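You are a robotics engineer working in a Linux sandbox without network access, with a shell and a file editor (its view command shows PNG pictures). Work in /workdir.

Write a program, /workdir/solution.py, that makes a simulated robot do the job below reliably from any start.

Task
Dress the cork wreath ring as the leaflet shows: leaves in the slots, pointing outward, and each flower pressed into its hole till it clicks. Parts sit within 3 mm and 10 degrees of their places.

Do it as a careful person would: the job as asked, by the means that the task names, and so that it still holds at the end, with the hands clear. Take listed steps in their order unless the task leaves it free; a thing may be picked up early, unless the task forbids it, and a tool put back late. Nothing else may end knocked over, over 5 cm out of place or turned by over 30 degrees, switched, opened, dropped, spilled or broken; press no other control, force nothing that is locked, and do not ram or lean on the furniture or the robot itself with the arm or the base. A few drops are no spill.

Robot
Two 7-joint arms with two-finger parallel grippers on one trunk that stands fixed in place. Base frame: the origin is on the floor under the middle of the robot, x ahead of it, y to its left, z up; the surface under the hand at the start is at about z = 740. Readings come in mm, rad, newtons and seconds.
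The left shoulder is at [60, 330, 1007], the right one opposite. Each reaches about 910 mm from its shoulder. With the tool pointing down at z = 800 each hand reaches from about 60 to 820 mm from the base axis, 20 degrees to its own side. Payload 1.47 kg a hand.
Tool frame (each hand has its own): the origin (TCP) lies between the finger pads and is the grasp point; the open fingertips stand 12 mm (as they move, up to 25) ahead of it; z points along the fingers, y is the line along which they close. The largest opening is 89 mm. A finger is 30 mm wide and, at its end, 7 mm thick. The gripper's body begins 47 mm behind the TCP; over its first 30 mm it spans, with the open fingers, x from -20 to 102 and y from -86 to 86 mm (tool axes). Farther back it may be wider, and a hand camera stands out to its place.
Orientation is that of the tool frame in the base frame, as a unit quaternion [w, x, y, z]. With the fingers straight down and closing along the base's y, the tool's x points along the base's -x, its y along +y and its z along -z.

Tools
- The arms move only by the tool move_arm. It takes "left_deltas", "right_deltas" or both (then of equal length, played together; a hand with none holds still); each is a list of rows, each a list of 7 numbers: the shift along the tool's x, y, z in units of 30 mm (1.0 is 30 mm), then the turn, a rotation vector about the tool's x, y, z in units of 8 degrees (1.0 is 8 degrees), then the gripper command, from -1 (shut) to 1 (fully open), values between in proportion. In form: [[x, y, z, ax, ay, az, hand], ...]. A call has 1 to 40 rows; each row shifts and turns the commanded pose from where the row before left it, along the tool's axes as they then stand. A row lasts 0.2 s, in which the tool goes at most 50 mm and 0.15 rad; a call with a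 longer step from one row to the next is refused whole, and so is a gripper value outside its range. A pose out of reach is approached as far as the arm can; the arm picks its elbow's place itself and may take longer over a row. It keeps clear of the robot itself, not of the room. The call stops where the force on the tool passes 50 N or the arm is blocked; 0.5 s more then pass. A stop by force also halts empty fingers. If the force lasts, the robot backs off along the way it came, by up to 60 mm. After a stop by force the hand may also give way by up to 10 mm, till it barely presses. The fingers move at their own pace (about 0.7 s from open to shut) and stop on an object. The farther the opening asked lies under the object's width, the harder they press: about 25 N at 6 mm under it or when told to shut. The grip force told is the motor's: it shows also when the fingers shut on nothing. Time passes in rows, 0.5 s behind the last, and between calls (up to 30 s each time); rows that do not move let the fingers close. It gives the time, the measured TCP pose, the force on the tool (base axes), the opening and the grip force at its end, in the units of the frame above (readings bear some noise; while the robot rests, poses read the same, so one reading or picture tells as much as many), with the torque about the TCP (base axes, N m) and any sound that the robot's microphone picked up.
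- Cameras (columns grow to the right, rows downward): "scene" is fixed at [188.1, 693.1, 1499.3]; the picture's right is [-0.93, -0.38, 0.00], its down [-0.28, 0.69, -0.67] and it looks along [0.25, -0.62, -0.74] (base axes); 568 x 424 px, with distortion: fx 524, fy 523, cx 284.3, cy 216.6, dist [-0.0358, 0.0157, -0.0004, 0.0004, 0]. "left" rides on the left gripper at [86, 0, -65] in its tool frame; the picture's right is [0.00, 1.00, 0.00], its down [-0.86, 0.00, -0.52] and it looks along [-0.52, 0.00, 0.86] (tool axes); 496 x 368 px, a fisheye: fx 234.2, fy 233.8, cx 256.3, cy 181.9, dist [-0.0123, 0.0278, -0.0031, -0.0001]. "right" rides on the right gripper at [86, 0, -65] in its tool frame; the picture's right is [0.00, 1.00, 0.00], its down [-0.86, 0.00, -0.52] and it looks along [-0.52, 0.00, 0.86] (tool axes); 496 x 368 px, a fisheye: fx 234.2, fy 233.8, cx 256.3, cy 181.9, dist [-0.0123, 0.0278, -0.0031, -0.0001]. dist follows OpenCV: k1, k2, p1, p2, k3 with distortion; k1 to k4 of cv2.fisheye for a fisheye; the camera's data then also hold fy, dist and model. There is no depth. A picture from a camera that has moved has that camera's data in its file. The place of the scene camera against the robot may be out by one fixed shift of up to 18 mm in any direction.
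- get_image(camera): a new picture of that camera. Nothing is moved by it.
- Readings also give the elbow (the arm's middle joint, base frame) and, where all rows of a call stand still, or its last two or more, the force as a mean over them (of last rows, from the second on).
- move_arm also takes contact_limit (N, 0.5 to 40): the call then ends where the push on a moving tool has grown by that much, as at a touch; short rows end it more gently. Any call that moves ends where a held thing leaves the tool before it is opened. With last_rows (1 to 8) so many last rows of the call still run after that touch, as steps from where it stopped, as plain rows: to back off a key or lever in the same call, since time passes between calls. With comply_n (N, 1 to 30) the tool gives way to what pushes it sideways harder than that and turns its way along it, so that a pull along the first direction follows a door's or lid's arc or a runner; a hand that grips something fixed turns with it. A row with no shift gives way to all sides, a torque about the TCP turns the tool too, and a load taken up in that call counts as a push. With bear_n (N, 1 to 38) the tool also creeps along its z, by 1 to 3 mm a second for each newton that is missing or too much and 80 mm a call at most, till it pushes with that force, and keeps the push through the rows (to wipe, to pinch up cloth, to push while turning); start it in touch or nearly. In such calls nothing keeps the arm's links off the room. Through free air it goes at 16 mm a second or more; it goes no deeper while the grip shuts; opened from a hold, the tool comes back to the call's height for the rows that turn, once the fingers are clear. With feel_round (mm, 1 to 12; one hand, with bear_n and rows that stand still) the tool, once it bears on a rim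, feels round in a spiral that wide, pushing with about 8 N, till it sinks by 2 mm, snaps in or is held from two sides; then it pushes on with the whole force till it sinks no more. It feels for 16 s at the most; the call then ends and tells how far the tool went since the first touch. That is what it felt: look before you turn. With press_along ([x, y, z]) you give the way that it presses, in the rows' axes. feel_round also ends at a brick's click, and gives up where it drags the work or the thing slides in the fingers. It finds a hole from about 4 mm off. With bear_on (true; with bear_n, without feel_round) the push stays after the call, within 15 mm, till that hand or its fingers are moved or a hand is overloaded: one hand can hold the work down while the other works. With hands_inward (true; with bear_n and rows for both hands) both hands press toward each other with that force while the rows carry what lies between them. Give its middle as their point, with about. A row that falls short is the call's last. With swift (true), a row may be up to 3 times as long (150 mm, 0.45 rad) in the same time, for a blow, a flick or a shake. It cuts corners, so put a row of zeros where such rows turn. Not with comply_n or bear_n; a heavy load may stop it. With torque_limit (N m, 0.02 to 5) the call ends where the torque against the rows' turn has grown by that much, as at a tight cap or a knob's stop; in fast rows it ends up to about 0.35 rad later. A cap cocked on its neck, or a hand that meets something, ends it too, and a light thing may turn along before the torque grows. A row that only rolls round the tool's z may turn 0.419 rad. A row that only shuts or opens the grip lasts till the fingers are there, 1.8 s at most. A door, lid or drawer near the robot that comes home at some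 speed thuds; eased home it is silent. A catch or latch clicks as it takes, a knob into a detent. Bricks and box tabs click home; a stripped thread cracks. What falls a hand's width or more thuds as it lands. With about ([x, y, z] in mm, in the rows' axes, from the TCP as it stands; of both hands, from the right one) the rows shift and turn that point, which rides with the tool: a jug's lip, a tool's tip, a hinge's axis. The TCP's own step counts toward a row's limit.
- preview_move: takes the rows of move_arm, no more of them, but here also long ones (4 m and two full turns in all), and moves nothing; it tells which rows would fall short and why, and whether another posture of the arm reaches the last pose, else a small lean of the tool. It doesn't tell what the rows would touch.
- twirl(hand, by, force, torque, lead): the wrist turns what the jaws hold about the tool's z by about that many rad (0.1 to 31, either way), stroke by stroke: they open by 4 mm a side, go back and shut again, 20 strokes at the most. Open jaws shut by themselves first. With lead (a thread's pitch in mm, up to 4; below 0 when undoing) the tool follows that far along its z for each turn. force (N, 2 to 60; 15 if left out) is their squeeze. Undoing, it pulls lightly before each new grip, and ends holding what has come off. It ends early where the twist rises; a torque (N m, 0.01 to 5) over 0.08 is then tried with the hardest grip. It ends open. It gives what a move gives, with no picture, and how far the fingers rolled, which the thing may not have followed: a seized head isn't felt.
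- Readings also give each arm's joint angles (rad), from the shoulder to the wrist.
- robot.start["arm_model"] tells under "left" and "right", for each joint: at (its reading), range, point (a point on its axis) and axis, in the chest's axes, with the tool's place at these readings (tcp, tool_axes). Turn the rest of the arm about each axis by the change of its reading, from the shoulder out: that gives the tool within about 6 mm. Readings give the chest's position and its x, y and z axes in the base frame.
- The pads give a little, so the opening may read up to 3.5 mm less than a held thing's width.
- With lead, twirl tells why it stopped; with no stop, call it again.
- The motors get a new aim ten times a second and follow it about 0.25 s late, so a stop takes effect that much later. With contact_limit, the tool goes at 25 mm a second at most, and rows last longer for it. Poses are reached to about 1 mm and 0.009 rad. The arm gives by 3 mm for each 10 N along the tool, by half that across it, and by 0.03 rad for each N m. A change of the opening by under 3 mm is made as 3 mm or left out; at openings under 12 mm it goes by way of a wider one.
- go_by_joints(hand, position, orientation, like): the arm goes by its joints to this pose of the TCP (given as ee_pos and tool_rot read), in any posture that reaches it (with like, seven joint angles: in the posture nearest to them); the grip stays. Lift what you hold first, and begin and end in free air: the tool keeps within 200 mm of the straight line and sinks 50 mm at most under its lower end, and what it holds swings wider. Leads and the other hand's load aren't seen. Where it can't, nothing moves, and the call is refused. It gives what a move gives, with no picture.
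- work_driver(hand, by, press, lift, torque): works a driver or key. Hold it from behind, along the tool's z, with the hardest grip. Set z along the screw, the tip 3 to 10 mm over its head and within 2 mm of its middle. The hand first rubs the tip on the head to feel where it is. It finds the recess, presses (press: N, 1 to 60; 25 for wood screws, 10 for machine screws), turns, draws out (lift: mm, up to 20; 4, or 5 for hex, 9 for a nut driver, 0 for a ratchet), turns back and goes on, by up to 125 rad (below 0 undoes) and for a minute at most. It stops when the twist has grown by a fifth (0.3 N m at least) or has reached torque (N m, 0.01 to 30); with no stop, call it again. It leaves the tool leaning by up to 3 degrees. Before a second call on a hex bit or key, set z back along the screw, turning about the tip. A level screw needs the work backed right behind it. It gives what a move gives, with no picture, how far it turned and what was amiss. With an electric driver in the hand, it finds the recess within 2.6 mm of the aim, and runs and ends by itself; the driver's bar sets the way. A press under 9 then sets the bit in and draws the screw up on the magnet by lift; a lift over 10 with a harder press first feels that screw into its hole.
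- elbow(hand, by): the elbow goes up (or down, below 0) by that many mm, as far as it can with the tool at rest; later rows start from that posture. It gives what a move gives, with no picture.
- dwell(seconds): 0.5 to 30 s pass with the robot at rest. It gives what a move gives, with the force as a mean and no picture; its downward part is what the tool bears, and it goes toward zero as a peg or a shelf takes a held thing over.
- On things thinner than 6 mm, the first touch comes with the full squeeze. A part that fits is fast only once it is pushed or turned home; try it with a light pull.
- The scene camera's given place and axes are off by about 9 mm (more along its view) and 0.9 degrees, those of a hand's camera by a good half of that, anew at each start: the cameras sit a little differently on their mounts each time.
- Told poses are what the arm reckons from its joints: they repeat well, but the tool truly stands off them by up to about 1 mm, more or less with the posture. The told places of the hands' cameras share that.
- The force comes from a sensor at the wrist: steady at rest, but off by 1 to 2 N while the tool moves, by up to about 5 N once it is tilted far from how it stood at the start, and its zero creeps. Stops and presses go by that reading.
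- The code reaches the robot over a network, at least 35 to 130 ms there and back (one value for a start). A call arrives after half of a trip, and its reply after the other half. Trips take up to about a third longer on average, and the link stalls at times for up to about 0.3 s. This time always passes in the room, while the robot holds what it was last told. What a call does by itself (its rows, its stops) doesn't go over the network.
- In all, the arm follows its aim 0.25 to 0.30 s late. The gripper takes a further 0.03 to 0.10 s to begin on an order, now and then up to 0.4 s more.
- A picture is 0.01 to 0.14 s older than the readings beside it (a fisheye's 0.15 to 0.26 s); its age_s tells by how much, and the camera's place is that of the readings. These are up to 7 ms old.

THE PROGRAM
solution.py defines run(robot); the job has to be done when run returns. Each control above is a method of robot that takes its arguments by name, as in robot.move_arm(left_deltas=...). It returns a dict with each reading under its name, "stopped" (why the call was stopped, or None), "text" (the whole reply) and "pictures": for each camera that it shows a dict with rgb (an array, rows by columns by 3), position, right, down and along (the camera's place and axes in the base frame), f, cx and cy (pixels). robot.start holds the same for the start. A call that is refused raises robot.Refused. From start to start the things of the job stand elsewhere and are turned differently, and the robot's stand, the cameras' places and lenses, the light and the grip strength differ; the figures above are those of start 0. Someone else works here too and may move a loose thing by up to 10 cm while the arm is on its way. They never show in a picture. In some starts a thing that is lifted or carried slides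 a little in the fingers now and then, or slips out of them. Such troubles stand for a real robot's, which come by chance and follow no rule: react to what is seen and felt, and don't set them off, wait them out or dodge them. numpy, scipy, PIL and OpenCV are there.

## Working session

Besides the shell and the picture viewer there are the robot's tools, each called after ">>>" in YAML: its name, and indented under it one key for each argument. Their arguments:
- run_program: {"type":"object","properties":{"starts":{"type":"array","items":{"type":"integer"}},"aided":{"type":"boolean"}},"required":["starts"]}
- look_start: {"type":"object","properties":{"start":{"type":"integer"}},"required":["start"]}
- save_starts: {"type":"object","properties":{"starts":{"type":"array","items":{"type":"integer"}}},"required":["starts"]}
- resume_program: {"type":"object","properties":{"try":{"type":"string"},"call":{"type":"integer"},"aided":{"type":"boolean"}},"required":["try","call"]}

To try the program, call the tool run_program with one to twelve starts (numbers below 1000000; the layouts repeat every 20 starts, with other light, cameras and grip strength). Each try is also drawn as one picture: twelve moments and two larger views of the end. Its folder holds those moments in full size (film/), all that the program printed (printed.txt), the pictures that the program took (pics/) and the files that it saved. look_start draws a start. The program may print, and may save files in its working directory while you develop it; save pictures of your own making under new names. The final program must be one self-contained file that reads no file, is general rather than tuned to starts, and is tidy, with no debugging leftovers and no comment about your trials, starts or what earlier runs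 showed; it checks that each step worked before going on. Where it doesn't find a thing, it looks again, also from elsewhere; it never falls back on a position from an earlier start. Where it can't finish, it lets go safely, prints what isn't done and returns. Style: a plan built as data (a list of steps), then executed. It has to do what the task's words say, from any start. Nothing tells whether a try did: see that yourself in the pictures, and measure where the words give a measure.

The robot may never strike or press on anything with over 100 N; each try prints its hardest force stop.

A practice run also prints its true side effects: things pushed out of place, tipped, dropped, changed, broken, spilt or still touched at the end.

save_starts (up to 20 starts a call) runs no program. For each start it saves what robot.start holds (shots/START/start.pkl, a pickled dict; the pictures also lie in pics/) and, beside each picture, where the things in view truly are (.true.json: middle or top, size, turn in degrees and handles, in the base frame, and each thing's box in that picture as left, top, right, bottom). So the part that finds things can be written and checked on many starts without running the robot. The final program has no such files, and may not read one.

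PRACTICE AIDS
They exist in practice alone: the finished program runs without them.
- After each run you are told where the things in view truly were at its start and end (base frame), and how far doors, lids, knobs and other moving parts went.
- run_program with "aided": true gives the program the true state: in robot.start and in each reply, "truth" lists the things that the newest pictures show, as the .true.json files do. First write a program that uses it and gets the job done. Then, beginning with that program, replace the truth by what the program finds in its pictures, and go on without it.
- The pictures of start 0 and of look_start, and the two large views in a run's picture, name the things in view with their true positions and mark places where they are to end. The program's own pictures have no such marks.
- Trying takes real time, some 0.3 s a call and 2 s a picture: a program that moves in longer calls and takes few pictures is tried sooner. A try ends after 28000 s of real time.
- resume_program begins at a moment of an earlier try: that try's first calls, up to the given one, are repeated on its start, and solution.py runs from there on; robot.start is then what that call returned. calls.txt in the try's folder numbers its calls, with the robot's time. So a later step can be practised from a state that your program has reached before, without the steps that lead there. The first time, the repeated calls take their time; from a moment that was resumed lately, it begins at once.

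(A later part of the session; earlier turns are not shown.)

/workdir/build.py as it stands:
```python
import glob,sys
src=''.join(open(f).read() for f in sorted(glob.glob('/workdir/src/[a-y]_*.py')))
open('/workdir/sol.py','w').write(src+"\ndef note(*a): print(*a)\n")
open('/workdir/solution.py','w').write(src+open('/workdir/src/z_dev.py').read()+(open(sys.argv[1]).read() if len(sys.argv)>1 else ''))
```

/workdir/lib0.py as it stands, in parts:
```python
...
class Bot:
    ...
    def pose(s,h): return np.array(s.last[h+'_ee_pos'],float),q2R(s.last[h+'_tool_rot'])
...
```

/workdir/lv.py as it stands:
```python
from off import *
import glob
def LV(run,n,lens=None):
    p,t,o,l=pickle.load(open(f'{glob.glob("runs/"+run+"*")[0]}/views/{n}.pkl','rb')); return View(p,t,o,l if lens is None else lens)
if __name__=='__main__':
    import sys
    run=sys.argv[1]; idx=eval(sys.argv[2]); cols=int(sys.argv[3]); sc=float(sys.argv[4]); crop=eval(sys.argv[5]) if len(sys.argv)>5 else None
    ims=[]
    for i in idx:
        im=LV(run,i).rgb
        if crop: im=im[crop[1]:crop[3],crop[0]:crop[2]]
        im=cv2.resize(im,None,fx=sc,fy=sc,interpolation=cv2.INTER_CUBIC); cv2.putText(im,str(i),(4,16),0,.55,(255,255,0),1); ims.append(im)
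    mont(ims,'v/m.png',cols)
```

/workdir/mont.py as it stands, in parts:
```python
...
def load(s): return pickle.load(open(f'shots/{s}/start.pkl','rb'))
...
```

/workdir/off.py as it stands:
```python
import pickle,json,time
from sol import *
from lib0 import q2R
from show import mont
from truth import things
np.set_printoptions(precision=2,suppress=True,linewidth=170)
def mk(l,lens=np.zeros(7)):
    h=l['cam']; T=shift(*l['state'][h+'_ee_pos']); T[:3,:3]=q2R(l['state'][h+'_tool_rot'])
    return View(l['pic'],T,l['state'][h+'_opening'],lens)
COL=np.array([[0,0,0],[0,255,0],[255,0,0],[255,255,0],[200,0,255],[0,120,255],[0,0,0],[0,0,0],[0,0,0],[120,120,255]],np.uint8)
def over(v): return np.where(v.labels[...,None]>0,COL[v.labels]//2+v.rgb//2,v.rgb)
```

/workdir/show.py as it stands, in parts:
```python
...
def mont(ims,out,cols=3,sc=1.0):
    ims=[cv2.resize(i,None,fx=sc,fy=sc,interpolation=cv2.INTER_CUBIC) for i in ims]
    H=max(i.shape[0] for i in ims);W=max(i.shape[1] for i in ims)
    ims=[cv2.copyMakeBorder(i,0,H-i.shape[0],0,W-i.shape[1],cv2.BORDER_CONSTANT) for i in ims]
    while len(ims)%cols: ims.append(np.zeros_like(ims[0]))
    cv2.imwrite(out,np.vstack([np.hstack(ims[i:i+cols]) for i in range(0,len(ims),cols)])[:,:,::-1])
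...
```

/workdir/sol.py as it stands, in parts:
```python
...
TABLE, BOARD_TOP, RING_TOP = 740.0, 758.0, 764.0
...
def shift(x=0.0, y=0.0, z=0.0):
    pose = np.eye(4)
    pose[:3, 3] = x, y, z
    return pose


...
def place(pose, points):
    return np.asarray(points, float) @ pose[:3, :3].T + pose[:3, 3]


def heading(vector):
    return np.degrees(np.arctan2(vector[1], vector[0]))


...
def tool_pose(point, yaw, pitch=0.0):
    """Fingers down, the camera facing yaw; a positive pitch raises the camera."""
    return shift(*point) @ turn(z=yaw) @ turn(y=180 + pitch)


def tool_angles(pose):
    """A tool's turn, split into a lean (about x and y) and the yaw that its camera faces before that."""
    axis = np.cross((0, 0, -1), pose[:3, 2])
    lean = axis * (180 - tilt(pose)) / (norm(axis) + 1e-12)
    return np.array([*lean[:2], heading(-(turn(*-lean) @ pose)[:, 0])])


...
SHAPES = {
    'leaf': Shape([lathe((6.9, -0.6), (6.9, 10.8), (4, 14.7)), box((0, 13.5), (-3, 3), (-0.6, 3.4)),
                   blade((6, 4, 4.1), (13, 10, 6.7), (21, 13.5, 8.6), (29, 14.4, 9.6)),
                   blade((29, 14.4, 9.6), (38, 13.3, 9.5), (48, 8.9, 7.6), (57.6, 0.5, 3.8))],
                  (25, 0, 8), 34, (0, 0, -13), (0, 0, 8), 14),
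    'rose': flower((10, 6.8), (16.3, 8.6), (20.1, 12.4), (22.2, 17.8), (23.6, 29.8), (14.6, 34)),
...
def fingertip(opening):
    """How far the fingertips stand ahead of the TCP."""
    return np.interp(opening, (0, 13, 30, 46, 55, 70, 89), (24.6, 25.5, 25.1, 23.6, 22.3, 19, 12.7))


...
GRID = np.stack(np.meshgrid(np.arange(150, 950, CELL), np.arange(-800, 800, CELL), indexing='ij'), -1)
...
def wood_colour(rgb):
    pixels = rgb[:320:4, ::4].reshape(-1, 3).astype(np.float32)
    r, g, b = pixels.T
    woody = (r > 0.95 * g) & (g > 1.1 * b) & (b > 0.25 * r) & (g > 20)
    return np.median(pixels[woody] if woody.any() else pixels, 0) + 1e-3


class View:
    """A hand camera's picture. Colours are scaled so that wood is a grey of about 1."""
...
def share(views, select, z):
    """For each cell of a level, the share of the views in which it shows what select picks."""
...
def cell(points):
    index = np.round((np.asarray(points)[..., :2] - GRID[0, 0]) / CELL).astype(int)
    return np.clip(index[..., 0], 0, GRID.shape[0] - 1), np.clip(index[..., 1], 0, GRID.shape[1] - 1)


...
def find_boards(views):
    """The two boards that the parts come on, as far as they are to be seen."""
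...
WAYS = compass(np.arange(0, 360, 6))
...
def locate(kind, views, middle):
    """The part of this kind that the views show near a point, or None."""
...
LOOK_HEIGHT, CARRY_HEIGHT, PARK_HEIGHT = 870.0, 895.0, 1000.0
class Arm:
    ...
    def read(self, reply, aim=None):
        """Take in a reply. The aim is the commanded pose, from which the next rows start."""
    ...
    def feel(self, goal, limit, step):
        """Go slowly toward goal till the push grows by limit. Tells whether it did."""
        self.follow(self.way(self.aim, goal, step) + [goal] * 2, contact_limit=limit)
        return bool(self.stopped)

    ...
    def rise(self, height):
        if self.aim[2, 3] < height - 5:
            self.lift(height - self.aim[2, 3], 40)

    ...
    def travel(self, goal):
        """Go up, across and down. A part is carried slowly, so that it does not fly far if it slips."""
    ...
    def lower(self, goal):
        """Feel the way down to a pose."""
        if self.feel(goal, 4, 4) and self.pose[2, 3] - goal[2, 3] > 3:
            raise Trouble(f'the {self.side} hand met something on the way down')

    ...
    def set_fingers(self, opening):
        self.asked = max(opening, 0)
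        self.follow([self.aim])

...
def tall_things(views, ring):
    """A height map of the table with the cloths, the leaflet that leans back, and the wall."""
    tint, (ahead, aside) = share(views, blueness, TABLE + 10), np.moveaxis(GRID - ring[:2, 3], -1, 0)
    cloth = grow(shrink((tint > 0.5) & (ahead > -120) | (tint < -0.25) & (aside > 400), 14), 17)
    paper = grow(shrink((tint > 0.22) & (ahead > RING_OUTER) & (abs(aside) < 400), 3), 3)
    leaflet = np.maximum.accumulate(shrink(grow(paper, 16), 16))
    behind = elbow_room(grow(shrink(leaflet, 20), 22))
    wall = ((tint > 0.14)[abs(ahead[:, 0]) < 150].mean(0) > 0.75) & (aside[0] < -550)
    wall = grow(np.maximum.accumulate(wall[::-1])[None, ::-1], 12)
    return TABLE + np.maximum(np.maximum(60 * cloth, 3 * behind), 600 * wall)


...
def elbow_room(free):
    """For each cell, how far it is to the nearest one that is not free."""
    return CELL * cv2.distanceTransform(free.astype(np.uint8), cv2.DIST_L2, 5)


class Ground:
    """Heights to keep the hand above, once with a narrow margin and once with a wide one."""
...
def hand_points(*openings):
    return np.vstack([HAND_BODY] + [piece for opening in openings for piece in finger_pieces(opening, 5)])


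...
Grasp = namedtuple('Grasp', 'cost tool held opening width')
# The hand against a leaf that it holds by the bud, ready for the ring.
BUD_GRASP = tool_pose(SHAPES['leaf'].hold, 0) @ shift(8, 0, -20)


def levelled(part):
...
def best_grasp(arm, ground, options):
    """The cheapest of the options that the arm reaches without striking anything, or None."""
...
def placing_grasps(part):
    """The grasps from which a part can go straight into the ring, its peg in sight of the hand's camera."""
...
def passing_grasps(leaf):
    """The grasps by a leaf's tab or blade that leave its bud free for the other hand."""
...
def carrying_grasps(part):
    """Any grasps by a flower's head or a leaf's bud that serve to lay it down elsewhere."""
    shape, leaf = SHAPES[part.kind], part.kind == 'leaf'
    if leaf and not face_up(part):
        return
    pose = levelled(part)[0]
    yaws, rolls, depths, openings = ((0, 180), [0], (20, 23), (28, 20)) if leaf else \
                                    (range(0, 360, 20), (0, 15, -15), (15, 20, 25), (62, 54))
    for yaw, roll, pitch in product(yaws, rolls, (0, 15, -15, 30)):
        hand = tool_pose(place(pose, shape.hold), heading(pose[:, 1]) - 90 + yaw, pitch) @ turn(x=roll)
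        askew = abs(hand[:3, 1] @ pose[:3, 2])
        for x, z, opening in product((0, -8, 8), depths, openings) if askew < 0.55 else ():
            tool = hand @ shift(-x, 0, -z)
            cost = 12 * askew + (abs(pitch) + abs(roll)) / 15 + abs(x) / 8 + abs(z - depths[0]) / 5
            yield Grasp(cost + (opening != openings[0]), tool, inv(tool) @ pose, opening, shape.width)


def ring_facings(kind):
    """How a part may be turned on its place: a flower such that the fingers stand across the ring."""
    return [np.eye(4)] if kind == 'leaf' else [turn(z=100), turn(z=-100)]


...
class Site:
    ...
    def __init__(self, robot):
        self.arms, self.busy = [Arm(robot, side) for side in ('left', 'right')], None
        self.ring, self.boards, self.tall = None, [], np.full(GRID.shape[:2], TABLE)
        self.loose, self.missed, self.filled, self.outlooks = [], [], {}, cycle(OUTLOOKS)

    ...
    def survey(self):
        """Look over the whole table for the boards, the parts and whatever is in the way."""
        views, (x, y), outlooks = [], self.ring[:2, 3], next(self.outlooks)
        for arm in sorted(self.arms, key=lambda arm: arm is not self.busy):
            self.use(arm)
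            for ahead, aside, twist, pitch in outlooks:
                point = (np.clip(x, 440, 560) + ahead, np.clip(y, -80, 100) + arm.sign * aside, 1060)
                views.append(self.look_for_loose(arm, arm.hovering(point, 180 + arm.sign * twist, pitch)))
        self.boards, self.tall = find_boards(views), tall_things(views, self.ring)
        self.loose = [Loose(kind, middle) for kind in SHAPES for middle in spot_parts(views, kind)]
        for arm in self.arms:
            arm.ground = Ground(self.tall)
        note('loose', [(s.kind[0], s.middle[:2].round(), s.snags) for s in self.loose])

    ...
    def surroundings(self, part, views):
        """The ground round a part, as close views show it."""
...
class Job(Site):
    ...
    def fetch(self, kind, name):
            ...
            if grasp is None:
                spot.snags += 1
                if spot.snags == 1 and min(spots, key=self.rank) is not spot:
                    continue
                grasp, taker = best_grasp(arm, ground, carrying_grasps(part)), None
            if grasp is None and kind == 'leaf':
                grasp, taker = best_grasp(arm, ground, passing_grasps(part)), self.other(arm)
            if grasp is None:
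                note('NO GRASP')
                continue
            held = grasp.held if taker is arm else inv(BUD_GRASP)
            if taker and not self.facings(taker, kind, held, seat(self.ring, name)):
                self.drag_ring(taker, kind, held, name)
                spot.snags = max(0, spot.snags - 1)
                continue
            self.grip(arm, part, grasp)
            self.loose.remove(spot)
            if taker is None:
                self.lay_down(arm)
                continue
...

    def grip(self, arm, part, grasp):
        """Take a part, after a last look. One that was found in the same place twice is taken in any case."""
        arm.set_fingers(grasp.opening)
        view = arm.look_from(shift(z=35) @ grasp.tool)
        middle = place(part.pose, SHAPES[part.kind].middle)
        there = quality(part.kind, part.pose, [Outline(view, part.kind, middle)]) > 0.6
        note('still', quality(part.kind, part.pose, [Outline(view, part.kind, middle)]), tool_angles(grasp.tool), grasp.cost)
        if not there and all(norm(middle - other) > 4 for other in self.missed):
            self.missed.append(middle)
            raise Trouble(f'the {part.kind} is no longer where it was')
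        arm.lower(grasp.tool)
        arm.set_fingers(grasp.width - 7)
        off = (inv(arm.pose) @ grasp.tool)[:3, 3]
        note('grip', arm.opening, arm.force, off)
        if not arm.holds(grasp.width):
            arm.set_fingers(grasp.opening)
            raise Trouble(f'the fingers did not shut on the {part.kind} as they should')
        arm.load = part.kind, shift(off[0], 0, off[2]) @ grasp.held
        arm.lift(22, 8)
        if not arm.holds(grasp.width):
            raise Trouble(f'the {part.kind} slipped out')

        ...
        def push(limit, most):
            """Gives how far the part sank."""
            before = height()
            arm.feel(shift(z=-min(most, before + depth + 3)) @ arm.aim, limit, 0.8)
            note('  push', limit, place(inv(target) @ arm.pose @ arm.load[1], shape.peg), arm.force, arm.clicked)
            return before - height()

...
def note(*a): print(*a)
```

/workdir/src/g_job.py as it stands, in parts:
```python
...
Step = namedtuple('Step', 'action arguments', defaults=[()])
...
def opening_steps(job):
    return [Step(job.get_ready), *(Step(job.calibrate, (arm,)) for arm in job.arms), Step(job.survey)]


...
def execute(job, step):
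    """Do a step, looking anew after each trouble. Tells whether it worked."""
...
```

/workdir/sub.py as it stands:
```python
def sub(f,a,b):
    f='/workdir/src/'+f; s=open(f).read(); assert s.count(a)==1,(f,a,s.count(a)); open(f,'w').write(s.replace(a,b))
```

```bash
cd /workdir; python3 - <<'E'
from lv import *
ims=[LV('020_start51',n).rgb for n in (71,72,73)]+[LV('020_start45',n).rgb for n in (122,123,124)]
mont(ims,'v/m.png',3)
E
sed -n 149,170p runs/020_start45/log.txt | cut -c1-200; grep -n " 100[0-9]\.\| 101[0-9]\." runs/020_start45/calls.txt | cut -c1-200 | head; head -3 runs/020_start45/calls.txt
```

```text
1058s p133 loose ((p [365.0 -540.0] 0) (p [628.0 572.0] 0) (p [692.0 605.0] 0) (d [305.0 -310.0] 0) (d [452.0 -228.0] 0) (d [455.0 -302.0] 0))
1076s p136 part poppy [364.5 -529.3 748.3] 53.90 -0.05 -94.27 0.97 None
1082s p137 still 0.98 [-0.0 0.0 -94.3] 0.61
1086s p137 grip 43.60 [0.2 1.0 -0.1] [-0.3 -0.1 0.0]
1105s p137 laid [500.0 -362.5 779.4] 54.00 150.00 -0.77
1120s p140 part poppy [515.8 -373.2 766.3] 54.44 -0.08 149.20 0.96 (0.24 [-18.7 -31.3 149.2])
1126s p141 still 0.97 [-18.7 -31.3 149.2] 0.24
1130s p141 grip 43.60 [0.6 1.6 -0.8] [-0.4 0.3 -0.2]
1149s p142 held [-1.6 -0.4 0.0] [-0.0 1.0 0.0]
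1149s p142 UNSEEN True False
1151s p143 held [-0.0 0.3 0.0] [0.0 -1.0 0.0]
1151s p143 try hole 4 0
1161s p143   push 3 [1.5 0.4 -12.8] [0.2 1.7 0.7] False
1163s p143   push 8 [1.7 0.3 -14.1] [-1.6 1.1 6.4] True
1171s p144 ring [465.5 16.7] 26.25
1188s p149 part dahlia [453.6 -225.8 758.6] 0.01 0.00 -2.63 0.96 (0.07 [0.0 18.0 180.0])
1193s p150 still 0.83 [0.0 18.0 180.0] 0.07
1197s p150 grip 43.90 [0.0 1.7 1.0] [-0.3 0.0 0.0]
1210s p151 held [-1.2 -0.5 0.0] [0.0 3.0 -0.0]
1210s p151 try hole 8 0
1218s p151   push 3 [-0.7 0.2 -11.4] [-0.9 1.2 1.0] False
1220s p151   push 8 [-0.8 0.2 -13.3] [-0.3 1.7 0.0] True
668:668 1001.6 s go_by_joints
669:669 1003.6 s move_arm
670:670 1003.7 s get_image
671:671 1005.0 s go_by_joints
672:672 1006.2 s move_arm
673:673 1006.3 s get_image
674:674 1008.1 s move_arm
675:675 1012.4 s go_by_joints
676:676 1013.5 s move_arm
677:677 1014.3 s move_arm
1 3.7 s go_by_joints
2 4.9 s move_arm
3 8.8 s go_by_joints
```

View /workdir/v/m.png

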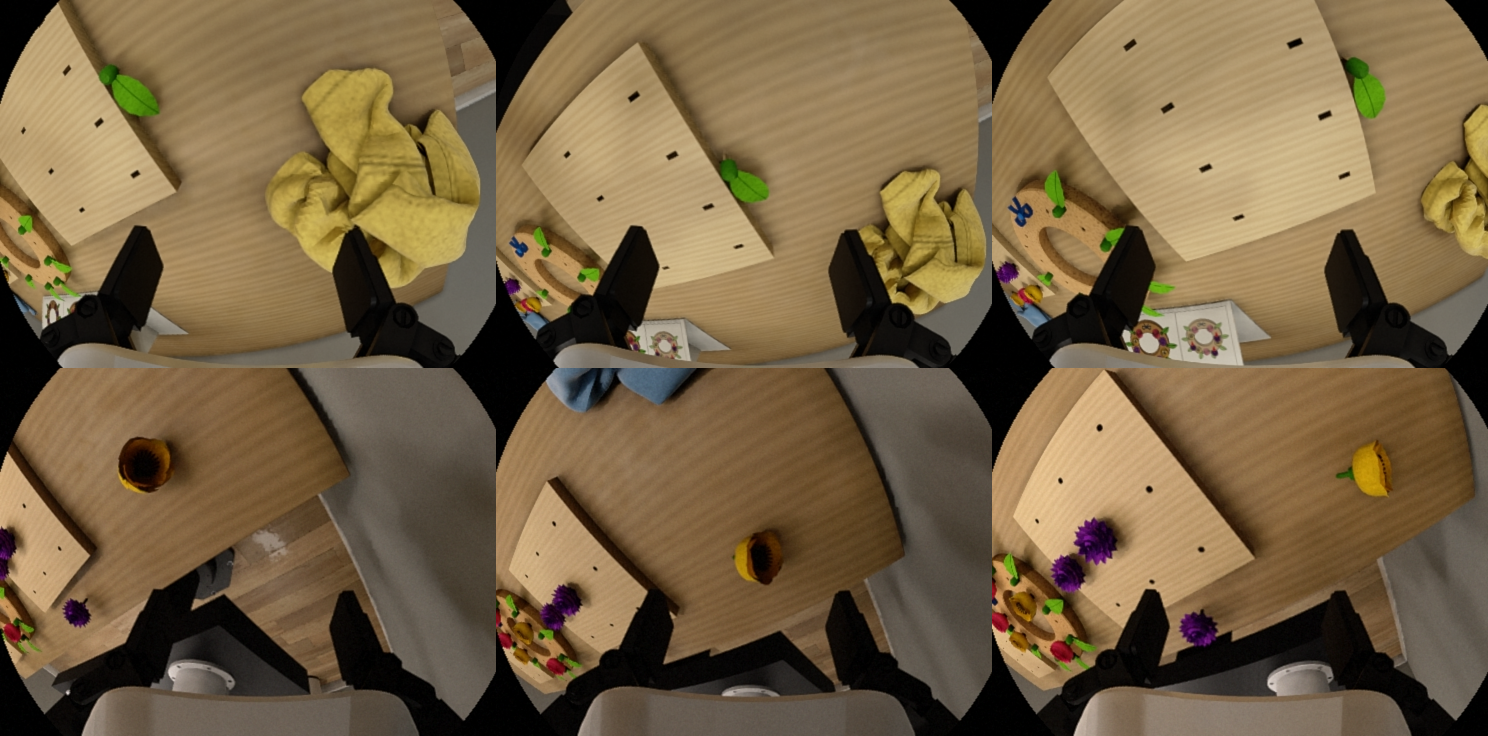

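```bash
cd /workdir; cat t36.py | head -40; ls runs/020_start45; cat > t40.py <<'E'
from lv import *
import sol
for run,sets,ring in (('020_start45',(range(12,20),range(112,122),range(126,134)),(465,16)),):
    for s in sets:
        vs=[LV(run,n) for n in s]; R=shift(*ring,764)
        t=tall_things(vs,R); w=GRID[0,:,1][t[0]>1200]
        tint=share(vs,blueness,TABLE+10)
        print(s,w.max() if len(w) else None)
        for x in (300,400,500,600):
            i=cell((x,0))[0]; print(x,np.round(tint[i,0:70:3],2))
print(GRID[0,0:70:3,1])
E
python3 t40.py
```

```text
from t22 import *
from kin import Kin
np.set_printoptions(precision=1)
st=pickle.load(open(f'shots/14/start.pkl','rb'))
class R: start=st
J=Job(R); arm=J.arms[1]; K=Kin(st,'right'); rows=[]
for run in sorted(d[5:] for d in glob.glob('runs/01[79]_*')):
    V=[LV2(run,n) for n in range(12,20)]
    L=[l for l in open(f'runs/{run}/log.txt') if l.split()[2]=='ring'][0]; ring=shift(*np.array(re.findall(r'\[([^\]]*)\]',L)[0].split(),float),764); T=tall_things(V,ring); wall=GRID[100][(T[100]>1300)][:,1].max()-30 if (T[100]>1300).any() else -900
    key=None; r=[]
    for n in range(12,len(glob.glob(f'runs/{run}/views/*.pkl'))):
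        p,tool,o,l=pickle.load(open(f'runs/{run}/views/{n}.pkl','rb'))
        key=key or tuple(l)
        if tuple(l)!=key or tool[1,3]>-100: continue
        q=arm.posture(tool); pp,RR,P,A=K.fk(q)
        r.append((P[3][1]-wall,P[5][1]-wall,n,*tool[:3,3],*tool_angles(tool),arm.stretch(tool)))
    r=np.array(r); print(run,ring[1,3],wall,r[r[:,0].argmin()],r[r[:,1].argmin()][1:])
calls.txt
film
film.png
log.txt
pics
printed.txt
solution.py
stops.txt
views
range(12, 20) -657.5
300 [ 0.23  0.23  0.23  0.25  0.25  0.25  0.26  0.25  0.26  0.27  0.28  0.27  0.27  0.28  0.27  0.19 -0.05 -0.29 -0.38 -0.38 -0.34 -0.31 -0.3  -0.29]
400 [ 0.21  0.21  0.21  0.21  0.22  0.24  0.25  0.25  0.25  0.25  0.25  0.26  0.26  0.27  0.26  0.18 -0.12 -0.29 -0.31 -0.29 -0.29 -0.31 -0.33 -0.33]
500 [ 0.18  0.19  0.19  0.19  0.19  0.19  0.2   0.21  0.21  0.21  0.21  0.21  0.21  0.22  0.22  0.18 -0.04 -0.29 -0.37 -0.38 -0.36 -0.33 -0.32 -0.31]
600 [ 0.25  0.24  0.24  0.24  0.24  0.25  0.25  0.24  0.24  0.21  0.22  0.23  0.23  0.24  0.24  0.19 -0.03 -0.3  -0.37 -0.36 -0.35 -0.33  0.02  0.54]
range(112, 122) None
300 [ 0.    0.    0.    0.21  0.21  0.21  0.23  0.23  0.24  0.25  0.25  0.25  0.26  0.26  0.25  0.13 -0.17 -0.37 -0.4  -0.39 -0.37 -0.34 -0.32 -0.33]
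400 [ 0.05  0.05  0.06  0.06  0.06  0.07  0.07  0.07  0.08  0.08  0.08  0.09  0.26  0.27  0.26  0.18 -0.1  -0.29 -0.3  -0.29 -0.29 -0.3  -0.33 -0.31]
500 [ 0.04  0.05  0.05  0.05  0.05  0.06  0.06  0.06  0.07  0.07  0.07  0.07  0.08  0.08  0.28  0.26  0.1  -0.21 -0.3  -0.3  -0.29 -0.27 -0.25 -0.23]
600 [ 0.25  0.25  0.24  0.24  0.26  0.26  0.26  0.26  0.26  0.26  0.26  0.25  0.26  0.26  0.26  0.22 -0.02 -0.29 -0.35 -0.34 -0.35 -0.41 -0.16  0.48]
range(126, 134) -657.5
300 [ 0.23  0.24  0.24  0.25  0.25  0.25  0.25  0.25  0.26  0.27  0.27  0.27  0.27  0.27  0.26  0.18 -0.07 -0.28 -0.36 -0.37 -0.35 -0.32 -0.3  -0.31]
400 [ 0.2   0.2   0.21  0.21  0.21  0.24  0.24  0.24  0.25  0.25  0.25  0.26  0.26  0.26  0.26  0.18 -0.08 -0.28 -0.31 -0.3  -0.31 -0.33 -0.35 -0.36]
500 [ 0.19  0.2   0.2   0.2   0.21  0.21  0.21  0.21  0.22  0.22  0.22  0.22  0.22  0.22  0.22  0.17 -0.07 -0.31 -0.36 -0.36 -0.35 -0.34 -0.31 -0.29]
600 [ 0.24  0.24  0.24  0.24  0.24  0.24  0.24  0.24  0.24  0.22  0.24  0.24  0.24  0.24  0.24  0.21 -0.01 -0.3  -0.37 -0.34 -0.34 -0.33  0.01  0.55]
[-800.  -792.5 -785.  -777.5 -770.  -762.5 -755.  -747.5 -740.  -732.5 -725.  -717.5 -710.  -702.5 -695.  -687.5 -680.  -672.5 -665.  -657.5 -650.  -642.5 -635.  -627.5]
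```

```bash
cd /workdir; cat > t41.py <<'E'
from lv import *
import glob
for d in sorted(glob.glob('runs/020*')+glob.glob('runs/019*')):
    rows={}
    for n in range(len(glob.glob(d+'/views/*.pkl'))):
        p,t,o,l=pickle.load(open(f'{d}/views/{n}.pkl','rb')); w=wood_colour(p['rgb'])
        rows.setdefault(round(p['f'],2),[]).append((n,np.log(w[2]/np.sqrt(w[0]*w[1])),w[1]))
    for k,r in rows.items():
        r=np.array(r); m=np.median(r[:,1]); bad=r[abs(r[:,1]-m)>0.13]
        print(d[5:],k,len(r),round(m,2),np.percentile(r[:,1]-m,[2,25,75,98]).round(2),[(int(b[0]),round(float(b[1]-m),2)) for b in bad])
E
python3 t41.py | cut -c1-250; python3 lv.py 020_start45 "[113,114,115,116,117,118,119,120,121]" 5 0.6
```

```text
019_start20 234.2 152 -0.53 [-0.09 -0.03  0.04  0.15] [(13, 0.14), (14, 0.13), (76, 0.25), (77, 0.26), (89, 0.15), (93, 0.15), (112, 0.17)]
019_start21 234.2 145 -0.56 [-0.11 -0.05  0.03  0.12] [(86, 0.16), (93, 0.16)]
019_start22 234.2 132 -0.58 [-0.08 -0.04  0.03  0.12] [(14, 0.18), (99, 0.16)]
019_start23 234.2 163 -0.5 [-0.13 -0.05  0.04  0.08] [(84, -0.13)]
019_start28 234.2 140 -0.58 [-0.1  -0.03  0.04  0.14] [(13, 0.14), (14, 0.16), (55, 0.15), (128, 0.18)]
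019_start30 234.2 173 -0.48 [-0.11 -0.04  0.02  0.05] [(169, -0.14)]
019_start31 234.2 167 -0.66 [-0.14 -0.05  0.03  0.17] [(13, 0.17), (14, 0.22), (24, -0.14), (30, -0.14), (31, -0.14), (42, -0.13), (71, -0.13), (90, 0.33), (93, 0.14), (108, 0.15), (120, 0.16), (124, 0.15), (125, 0.17), (126, 0.25), (131, -0.21), (15
019_start32 234.2 135 -0.51 [-0.08 -0.04  0.04  0.11] [(14, 0.14)]
019_start34 234.2 240 -0.58 [-0.08 -0.04  0.05  0.11] [(13, 0.14), (92, 0.14), (144, 0.14), (184, 0.14)]
019_start35 234.2 147 -0.53 [-0.12 -0.04  0.02  0.13] [(14, 0.16), (55, -0.14), (61, -0.14), (74, 0.25), (75, 0.26)]
019_start36 234.2 147 -0.53 [-0.09 -0.03  0.06  0.11] []
019_start37 234.2 281 -0.47 [-0.09 -0.02  0.02  0.05] [(117, -0.14)]
020_start30 234.2 145 -0.48 [-0.12 -0.06  0.03  0.06] [(141, -0.14)]
020_start34 234.2 133 -0.59 [-0.09 -0.03  0.06  0.14] [(13, 0.16), (68, 0.29), (69, 0.3)]
020_start37 234.2 171 -0.47 [-0.1  -0.03  0.03  0.06] []
020_start42 234.2 134 -0.47 [-0.12 -0.05  0.03  0.07] [(87, -0.13)]
020_start44 234.2 153 -0.5 [-0.1  -0.03  0.03  0.07] [(68, 0.13), (107, -0.14), (149, -0.15)]
020_start45 234.2 165 -0.51 [-0.1  -0.04  0.03  0.12] [(14, 0.17), (88, 0.14), (128, 0.13)]
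020_start46 234.2 156 -0.46 [-0.09 -0.03  0.02  0.06] [(75, 0.2), (76, 0.21)]
020_start50 234.2 136 -0.45 [-0.07 -0.03  0.04  0.08] [(14, 0.13)]
020_start51 234.2 220 -0.48 [-0.11 -0.04  0.03  0.09] [(130, 0.13), (207, -0.15)]
020_start54 234.2 135 -0.55 [-0.09 -0.04  0.04  0.13] [(13, 0.2), (69, 0.22), (70, 0.24), (131, -0.15)]
020_start56 234.2 153 -0.48 [-0.11 -0.06  0.02  0.06] []
020_start57 234.2 152 -0.54 [-0.12 -0.03  0.02  0.13] [(13, 0.13), (14, 0.14), (71, 0.15), (147, 0.14)]
```

View /workdir/v/m.png

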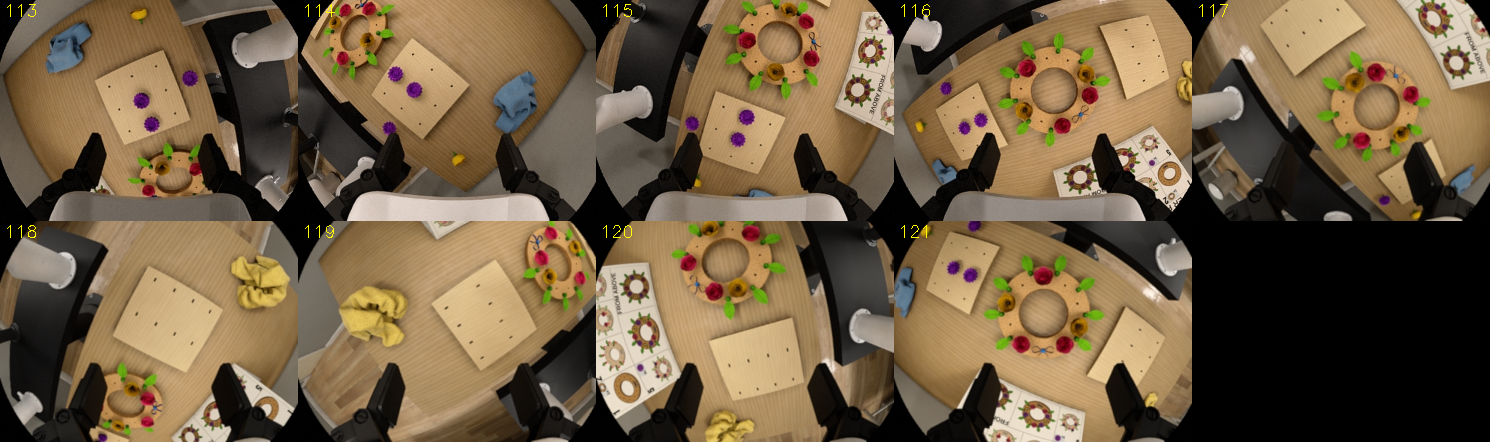

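```bash
cd /workdir; cat > t42.py <<'E'
from lv import *
import glob,re
for d in sorted(glob.glob('runs/020*')+glob.glob('runs/019*')+glob.glob('runs/017*')):
    run=d[5:]+'/'
    def L(n):
        p,t,o,l=pickle.load(open(f'{d}/views/{n}.pkl','rb')); return View(p,t,o,l)
    lines=open(d+'/log.txt').read().split('\n')
    ring=np.array(re.findall(r'\[([^\]]*)\]',[l for l in lines if ' ring ' in l][0])[0].split(),float)
    ends=[int(l.split()[1][1:]) for l in lines if ' loose ' in l][:2]
    sets=[[L(n) for n in range(e-(7,9)[i],e+1)] for i,e in enumerate(ends)]
    out=[]
    for vs in [sets[0]]+([sets[1],sets[0]+sets[1]] if len(sets)>1 else []):
        t=tall_things(vs,shift(*ring,764)); w=GRID[0,:,1][t[0]>1200]
        tint=share(vs,blueness,TABLE+10); band=tint[abs(GRID[:,0,0]-ring[0])<150]
        y=w.max()-30 if len(w) else None
        out.append((y, None if y is None else np.percentile(band[:,max(0,cell((0,y))[1]-4)],25).round(2)))
    print(d[5:],ring[1],[(None if a is None else float(a),None if b is None else round(float(b),2)) for a,b in out])
E
python3 t42.py
```

```text
017_start1 31.2 [(-680.0, 0.37)]
017_start10 25.3 [(-685.0, 0.22), (-685.0, 0.23), (-685.0, 0.23)]
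017_start11 127.8 [(-590.0, 0.2), (None, None), (-587.5, 0.2)]
017_start13 -53.9 [(-735.0, 0.29)]
017_start18 50.0 [(-637.5, 0.21)]
017_start19 5.4 [(-685.0, 0.22)]
017_start3 -20.8 [(-735.0, 0.28), (-732.5, 0.22), (-735.0, 0.28)]
017_start4 88.2 [(-630.0, 0.3), (None, None), (-630.0, 0.31)]
017_start5 11.5 [(-682.5, 0.24)]
017_start6 20.2 [(-730.0, 0.35)]
017_start7 51.3 [(-637.5, 0.19)]
017_start9 88.1 [(-632.5, 0.25)]
019_start20 -25.5 [(-735.0, 0.21)]
019_start21 36.7 [(-685.0, 0.24)]
019_start22 127.5 [(-587.5, 0.24)]
019_start23 -31.4 [(-732.5, 0.35), (-732.5, 0.1), (-732.5, 0.36)]
019_start28 62.7 [(-637.5, 0.22)]
019_start30 19.9 [(-682.5, 0.35), (-682.5, 0.35), (-682.5, 0.35)]
019_start31 132.5 [(-587.5, 0.23), (None, None), (-587.5, 0.23)]
019_start32 -21.5 [(-735.0, 0.23)]
019_start34 134.2 [(-587.5, 0.2), (None, None), (-587.5, 0.21)]
019_start35 -79.7 [(-785.0, 0.25)]
019_start36 -37.2 [(-737.5, 0.22)]
019_start37 52.6 [(-632.5, 0.3), (-632.5, 0.31), (-632.5, 0.31)]
020_start30 20.5 [(-682.5, 0.35)]
020_start34 134.1 [(-587.5, 0.21)]
020_start37 52.5 [(-632.5, 0.31), (-632.5, 0.3), (-632.5, 0.31)]
020_start42 137.5 [(-585.0, 0.35)]
020_start44 86.1 [(-635.0, 0.34), (None, None), (-635.0, 0.34)]
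020_start45 18.2 [(-687.5, 0.22), (None, None), (-687.5, 0.22)]
020_start46 19.9 [(-732.5, 0.24), (None, None), (-732.5, 0.24)]
020_start50 22.3 [(-685.0, 0.22)]
020_start51 128.2 [(-587.5, 0.23), (-585.0, 0.1), (-585.0, 0.23)]
020_start54 117.5 [(-585.0, 0.23)]
020_start56 -31.7 [(-732.5, 0.38)]
020_start57 46.1 [(-637.5, 0.22)]
```

```bash
cd /workdir; python3 - <<'E'
from sub import sub
sub('e_site.py',"wall = ((tint > 0.14)","wall = ((tint > 0.08)")
sub('f_job.py',"""        self.boards, self.tall = find_boards(views), tall_things(views, self.ring)
""","""        self.overview = self.overview or views
        self.boards, self.tall = find_boards(views), tall_things(self.overview + views, self.ring)
""")
sub('f_job.py',"""        self.ring, self.boards, self.tall = None, [], np.full(GRID.shape[:2], TABLE)
""","""        self.ring, self.boards, self.tall, self.overview = None, [], np.full(GRID.shape[:2], TABLE), []
""")
sub('e_site.py',"((0, 180), [0], (20, 23), (28, 20))","((0, 180), [0], (20, 23, 24.5), (28, 20))")
sub('e_site.py','''def ring_facings(kind):''','''def shoves(part, ground, toward):
    """Where the shut fingertips can start to push a part along the tool's y, and so into free room."""
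    body = place(part.pose, np.vstack(SHAPES[part.kind].pieces))
    level = body[:, 2].max() - (7 if part.kind == 'leaf' else 20)
    room, top = elbow_room(ground.narrow < body[:, 2].min() + 3), body[body[:, 2] > level, :2]
    for way, side in product(WAYS[::5], (1, -1)):
        behind = top.mean(0) - (14 - ((top - top.mean(0)) @ way).min()) * way
        tool = tool_pose((*behind, level + fingertip(0)), heading(way) - 90 * side)
        after = body[:, :2] + (SHOVE - 7) * way
        if ground.cost(place(tool @ shift(y=side * SHOVE), hand_points(0))) is not None:
            cost = norm(after.mean(0) - toward) / 30 - min(room[cell(after)].min(), 25) / 4
            yield Grasp(cost, tool, shift(y=side * SHOVE), 0, 0)


def ring_facings(kind):''')
sub('e_site.py','''BUD_GRASP = tool_pose(SHAPES['leaf'].hold, 0) @ shift(8, 0, -20)
''','''BUD_GRASP = tool_pose(SHAPES['leaf'].hold, 0) @ shift(8, 0, -20)
SHOVE = 35.0
''')
sub('g_job.py',"""                note('NO GRASP')
                continue
""","""                note('NO GRASP')
                self.shove(arm, spot, best_grasp(arm, ground, shoves(part, ground, self.ring[:2, 3])))
                continue
""")
sub('g_job.py','''    def grip(self, arm, part, grasp):''','''    def shove(self, arm, spot, push):
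        """Push a part that is hemmed in, if there is a way to."""
        if push is not None:
            arm.set_fingers(0)
            arm.travel(shift(z=35) @ push.tool)
            arm.lower(push.tool)
            arm.feel(push.tool @ push.held, 3, 2)
            note('shoved', push.tool[:3, 3], arm.pose[:3, 3], arm.force)
            spot.middle, spot.snags = spot.middle + 0.7 * (arm.pose - push.tool)[:3, 3], 1
            arm.rise(LOOK_HEIGHT)

    def grip(self, arm, part, grasp):''')
E
python3 build.py; cat t22.py | head -20; cat > t43.py <<'E'
from lv import *
import sol
st=pickle.load(open('shots/11/start.pkl','rb'))
class R: start=st
J=Job(R); arm=J.arms[0]
run='020_start51'
vs=[LV(run,n) for n in range(12,20)]
J.ring=shift(454,134,764); J.boards=find_boards(vs); J.tall=tall_things(vs,J.ring); arm.ground=Ground(J.tall)
for e in (73,87,102,119):
    vs=[LV(run,n) for n in (e-2,e-1,e)]
    part=locate('leaf',vs,np.array([432,552,762.])); g=J.surroundings(part,vs)
    for f in (placing_grasps(part),carrying_grasps(part),passing_grasps(part),shoves(part,g,J.ring[:2,3])):
        b=best_grasp(arm,g,f); print(e,b and (round(b.cost,1),b.tool[:3,3],tool_angles(b.tool),b.opening,(b.tool@b.held)[:3,3]))
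E
python3 t43.py
```

```text
from lv import *
import re
def hovers(run,kind='slot'):
    out=[]
    L=open(glob.glob(f'runs/{run}')[0]+'/log.txt').read().split('\n')
    for i,l in enumerate(L):
        w=l.split()
        if len(w)>3 and w[2]=='try' and w[3]==kind:
            j=i+1; last=None
            while 'push' in L[j]: last=np.array(re.findall(r'\[([^\]]*)\]',L[j])[0].split(),float); j+=1
            out.append((int(w[1][1:]),int(w[5]),last))
    return out
RUNS=sorted(d[5:] for d in glob.glob('runs/01[57]_*'))
def LV2(run,n):
    p,t,o,l=pickle.load(open(f'runs/{run}/views/{n}.pkl','rb')); return View(p,t,o,l)
if __name__=='__main__':
    ims=[]
    for run in RUNS:
        for n,a,last in hovers(run)[1:9:3]:
            v=LV2(run,n); pose=measure_held(v,'leaf',v.tool@inv(BUD_GRASP))
board [400. 430.] -1.5 0.8010733127593994
board [ 405. -200.] 0.0 0.7876756191253662
73 None
73 (np.float64(1.9), array([408.41, 553.5 , 785.63]), array([  -0.  ,    0.  , -169.98]), 28, array([406.06, 553.08, 753.5 ]))
73 None
73 (np.float64(8.7), array([420.11, 536.  , 786.32]), array([  -0.,    0., -150.]), 0, array([402.61, 566.31, 786.32]))
87 None
87 (np.float64(2.4), array([407.56, 554.1 , 785.04]), array([  -0.  ,    0.  , -169.59]), 28, array([405.22, 553.67, 752.91]))
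87 None
87 (np.float64(8.7), array([419.26, 536.61, 785.73]), array([  -0.,    0., -150.]), 0, array([401.76, 566.92, 785.73]))
102 None
102 (np.float64(2.7), array([407.57, 553.99, 784.8 ]), array([  -0.  ,    0.  , -169.31]), 28, array([405.2 , 553.55, 752.67]))
102 None
102 (np.float64(8.8), array([419.28, 536.51, 785.49]), array([  -0.,    0., -150.]), 0, array([401.78, 566.82, 785.49]))
119 None
119 (np.float64(2.5), array([407.5 , 554.04, 785.03]), array([  -0.  ,    0.  , -169.61]), 28, array([405.16, 553.61, 752.89]))
119 None
119 (np.float64(8.7), array([419.19, 536.55, 785.71]), array([  -0.,    0., -150.]), 0, array([401.69, 566.86, 785.71]))
```

```bash
cd /workdir; python3 - <<'E'
from sub import sub
sub('e_site.py','''    for way, side in product(WAYS[::5], (1, -1)):
''','''    for way in WAYS[::5]:
''')
sub('e_site.py',"heading(way) - 90 * side)","heading(way) - 90)")
sub('e_site.py',"tool @ shift(y=side * SHOVE), hand","tool @ SHOVE, hand")
sub('e_site.py',"(SHOVE - 7) * way","25 * way")
sub('e_site.py',"Grasp(cost, tool, shift(y=side * SHOVE), 0, 0)","Grasp(cost, tool, None, 0, 0)")
sub('e_site.py',"SHOVE = 35.0","SHOVE = shift(y=35)")
sub('g_job.py',"push.tool @ push.held","push.tool @ SHOVE")
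E
cat > tail4.py <<'E'

_pg,_cg,_sg=placing_grasps,carrying_grasps,passing_grasps
BLOCK=[False]
def placing_grasps(p): return [] if BLOCK[0] else _pg(p)
def carrying_grasps(p): return [] if BLOCK[0] else _cg(p)
def passing_grasps(p): return [] if BLOCK[0] else _sg(p)
_shove=Job.shove
def shove(self,*a):
    BLOCK[0]=False; _shove(self,*a)
Job.shove=shove
def run(robot):
    job=Job(robot)
    for s in opening_steps(job): execute(job,s)
    everything=job.loose
    def off(kind): 
        def edge(s): return min(np.abs((s.middle[:2]-b.pose[:2,3])@b.pose[:2,:2]).__sub__(b.half).max() for b in job.boards)
        return sorted([s for s in everything if s.kind==kind and edge(s)>0 and job.tall[cell(s.middle)]==TABLE],key=edge)
    todo=[(s,n) for s,n in zip(off('leaf')[:2],('slot 4','slot 5'))]+[(s,'hole 5') for s in off('rose')[:1]]
    for s,name in todo:
        for o in job.loose: o.snags=0 if norm(o.middle[:2]-s.middle[:2])<25 else 3
        BLOCK[0]=True
        execute(job,Step(job.put,(s.kind,name)))
    execute(job,Step(job.stand_clear))
E
python3 build.py tail4.py; python3 t43.py | tail -1
```

```text
73 NoneTraceback (most recent call last):
  File "/workdir/t43.py", line 13, in <module>
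    b=best_grasp(arm,g,f); print(e,b and (round(b.cost,1),b.tool[:3,3],tool_angles(b.tool),b.opening,(b.tool@b.held)[:3,3]))
                                                                                                      ~~~~~~^~~~~~~
ValueError: matmul: Input operand 1 does not have enough dimensions (has 0, gufunc core with signature (n?,k),(k,m?)->(n?,m?) requires 1)
```

>>> run_program:
  starts: [51,56,57]
  aided: true

```text
start 51: the program ran to its end; ended at 689 s after 448 calls; force stops 0; side effects: none; picture: runs/021_start51/film.png
truly, at the start (base frame, mm): cork wreath ring middle [454.0, 134.0, 757.0], turned -87.0 degrees; leaf pick middle [309.0, 494.0, 759.0], turned -92.0 degrees; leaf pick middle [306.0, 387.0, 759.0], turned -92.0 degrees; leaf pick middle [524.0, 575.0, 747.0], turned -6.0 degrees; leaf pick middle [428.0, 558.0, 747.0], turned 10.0 degrees; leaf pick middle [429.0, 490.0, 759.0], turned -92.0 degrees; leaf pick middle [426.0, 383.0, 759.0], turned -92.0 degrees; leaf pick middle [489.0, 489.0, 759.0], turned -92.0 degrees; leaf pick middle [486.0, 382.0, 759.0], turned -92.0 degrees; paper rose middle [394.0, -343.0, 765.0], turned 81.0 degrees; paper poppy middle [480.0, -125.0, 769.0], turned -50.0 degrees; paper dahlia middle [271.0, -209.0, 756.0], turned -76.0 degrees; paper poppy middle [255.0, -288.0, 765.0], turned -177.0 degrees; paper rose middle [319.0, -333.0, 756.0], turned 173.0 degrees; paper dahlia middle [405.0, -200.0, 769.0], turned 110.0 degrees; paper poppy middle [488.0, -340.0, 765.0], turned 72.0 degrees
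truly, at the end (base frame, mm): cork wreath ring middle [428.0, 113.0, 757.0], turned -87.0 degrees; leaf pick middle [309.0, 494.0, 759.0], turned -92.0 degrees; leaf pick middle [306.0, 387.0, 759.0], turned -92.0 degrees; leaf pick middle [554.0, 569.0, 753.0], turned -17.0 degrees; leaf pick middle [564.0, 78.0, 765.0], turned -14.0 degrees; leaf pick middle [559.0, 164.0, 765.0], turned 22.0 degrees; leaf pick middle [426.0, 383.0, 759.0], turned -92.0 degrees; leaf pick middle [489.0, 489.0, 759.0], turned -92.0 degrees; leaf pick middle [486.0, 382.0, 759.0], turned -92.0 degrees; paper rose middle [394.0, -343.0, 765.0], turned 81.0 degrees; paper poppy middle [480.0, -125.0, 769.0], turned -50.0 degrees; paper dahlia middle [271.0, -209.0, 756.0], turned -76.0 degrees; paper poppy middle [255.0, -288.0, 765.0], turned -177.0 degrees; paper rose middle [525.0, 118.0, 775.0], turned -2.0 degrees; paper dahlia middle [405.0, -200.0, 769.0], turned 110.0 degrees; paper poppy middle [488.0, -340.0, 765.0], turned 72.0 degrees
put: the left arm did not get through: stopped in row 5 (left hand): the held thing left the tool; the commanded pose is now the measured one

start 56: the program ran to its end; ended at 502 s after 325 calls; force stops 0; side effects: none; picture: runs/021_start56/film.png
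truly, at the start (base frame, mm): cork wreath ring middle [491.0, -34.0, 757.0], turned -19.0 degrees; leaf pick middle [407.0, 339.0, 759.0], turned -90.0 degrees; leaf pick middle [406.0, 232.0, 759.0], turned -90.0 degrees; leaf pick middle [654.0, 335.0, 747.0], turned -103.0 degrees; leaf pick middle [452.0, 451.0, 747.0], turned 98.0 degrees; leaf pick middle [527.0, 339.0, 759.0], turned -90.0 degrees; leaf pick middle [526.0, 232.0, 759.0], turned -90.0 degrees; leaf pick middle [587.0, 338.0, 759.0], turned -90.0 degrees; leaf pick middle [616.0, 255.0, 754.0], turned -137.0 degrees; paper rose middle [367.0, -386.0, 756.0], turned 98.0 degrees; paper poppy middle [575.0, -261.0, 769.0], turned -50.0 degrees; paper dahlia middle [634.0, -419.0, 756.0], turned 79.0 degrees; paper poppy middle [500.0, -411.0, 769.0], turned 30.0 degrees; paper rose middle [367.0, -315.0, 756.0], turned 30.0 degrees; paper dahlia middle [500.0, -336.0, 769.0], turned 110.0 degrees; paper poppy middle [619.0, -511.0, 765.0], turned 179.0 degrees
truly, at the end (base frame, mm): cork wreath ring middle [492.0, -33.0, 757.0], turned -20.0 degrees; leaf pick middle [407.0, 339.0, 759.0], turned -90.0 degrees; leaf pick middle [406.0, 232.0, 759.0], turned -90.0 degrees; leaf pick middle [578.0, 78.0, 765.0], turned 52.0 degrees; leaf pick middle [496.0, 107.0, 765.0], turned 88.0 degrees; leaf pick middle [527.0, 339.0, 759.0], turned -90.0 degrees; leaf pick middle [526.0, 232.0, 759.0], turned -90.0 degrees; leaf pick middle [587.0, 338.0, 759.0], turned -90.0 degrees; leaf pick middle [616.0, 255.0, 754.0], turned -137.0 degrees; paper rose middle [525.0, 58.0, 775.0], turned 95.0 degrees; paper poppy middle [575.0, -261.0, 769.0], turned -50.0 degrees; paper dahlia middle [634.0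, -419.0, 756.0], turned 79.0 degrees; paper poppy middle [500.0, -411.0, 769.0], turned 30.0 degrees; paper rose middle [367.0, -315.0, 756.0], turned 30.0 degrees; paper dahlia middle [500.0, -336.0, 769.0], turned 110.0 degrees; paper poppy middle [619.0, -511.0, 765.0], turned 179.0 degrees

start 57: the program ran to its end; ended at 459 s after 297 calls; force stops 0; side effects: none; picture: runs/021_start57/film.png
truly, at the start (base frame, mm): cork wreath ring middle [580.0, 50.0, 757.0], turned 161.0 degrees; leaf pick middle [455.0, 424.0, 759.0], turned -85.0 degrees; leaf pick middle [465.0, 318.0, 759.0], turned -85.0 degrees; leaf pick middle [521.0, 527.0, 747.0], turned 2.0 degrees; leaf pick middle [400.0, 329.0, 753.0], turned 81.0 degrees; leaf pick middle [575.0, 436.0, 759.0], turned -85.0 degrees; leaf pick middle [585.0, 329.0, 759.0], turned -85.0 degrees; leaf pick middle [662.0, 474.0, 754.0], turned -137.0 degrees; leaf pick middle [645.0, 335.0, 759.0], turned -85.0 degrees; paper rose middle [446.0, -383.0, 756.0], turned 170.0 degrees; paper poppy middle [689.0, -165.0, 756.0], turned -151.0 degrees; paper dahlia middle [480.0, -250.0, 769.0], turned -10.0 degrees; paper poppy middle [551.0, -395.0, 765.0], turned 126.0 degrees; paper rose middle [480.0, -175.0, 769.0], turned 70.0 degrees; paper dahlia middle [555.0, -250.0, 769.0], turned 110.0 degrees; paper poppy middle [689.0, -356.0, 756.0], turned -155.0 degrees
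truly, at the end (base frame, mm): cork wreath ring middle [580.0, 50.0, 757.0], turned 162.0 degrees; leaf pick middle [455.0, 424.0, 759.0], turned -85.0 degrees; leaf pick middle [465.0, 318.0, 759.0], turned -85.0 degrees; leaf pick middle [579.0, -90.0, 765.0], turned -90.0 degrees; leaf pick middle [497.0, -63.0, 765.0], turned -126.0 degrees; leaf pick middle [575.0, 436.0, 759.0], turned -85.0 degrees; leaf pick middle [585.0, 329.0, 759.0], turned -85.0 degrees; leaf pick middle [662.0, 474.0, 754.0], turned -137.0 degrees; leaf pick middle [645.0, 335.0, 759.0], turned -85.0 degrees; paper rose middle [550.0, -42.0, 775.0], turned 47.0 degrees; paper poppy middle [689.0, -165.0, 756.0], turned -151.0 degrees; paper dahlia middle [480.0, -250.0, 769.0], turned -10.0 degrees; paper poppy middle [551.0, -395.0, 765.0], turned 126.0 degrees; paper rose middle [480.0, -175.0, 769.0], turned 70.0 degrees; paper dahlia middle [555.0, -250.0, 769.0], turned 110.0 degrees; paper dahlia middle [405.0, -295.0, 765.0], turned 51.0 degrees
```

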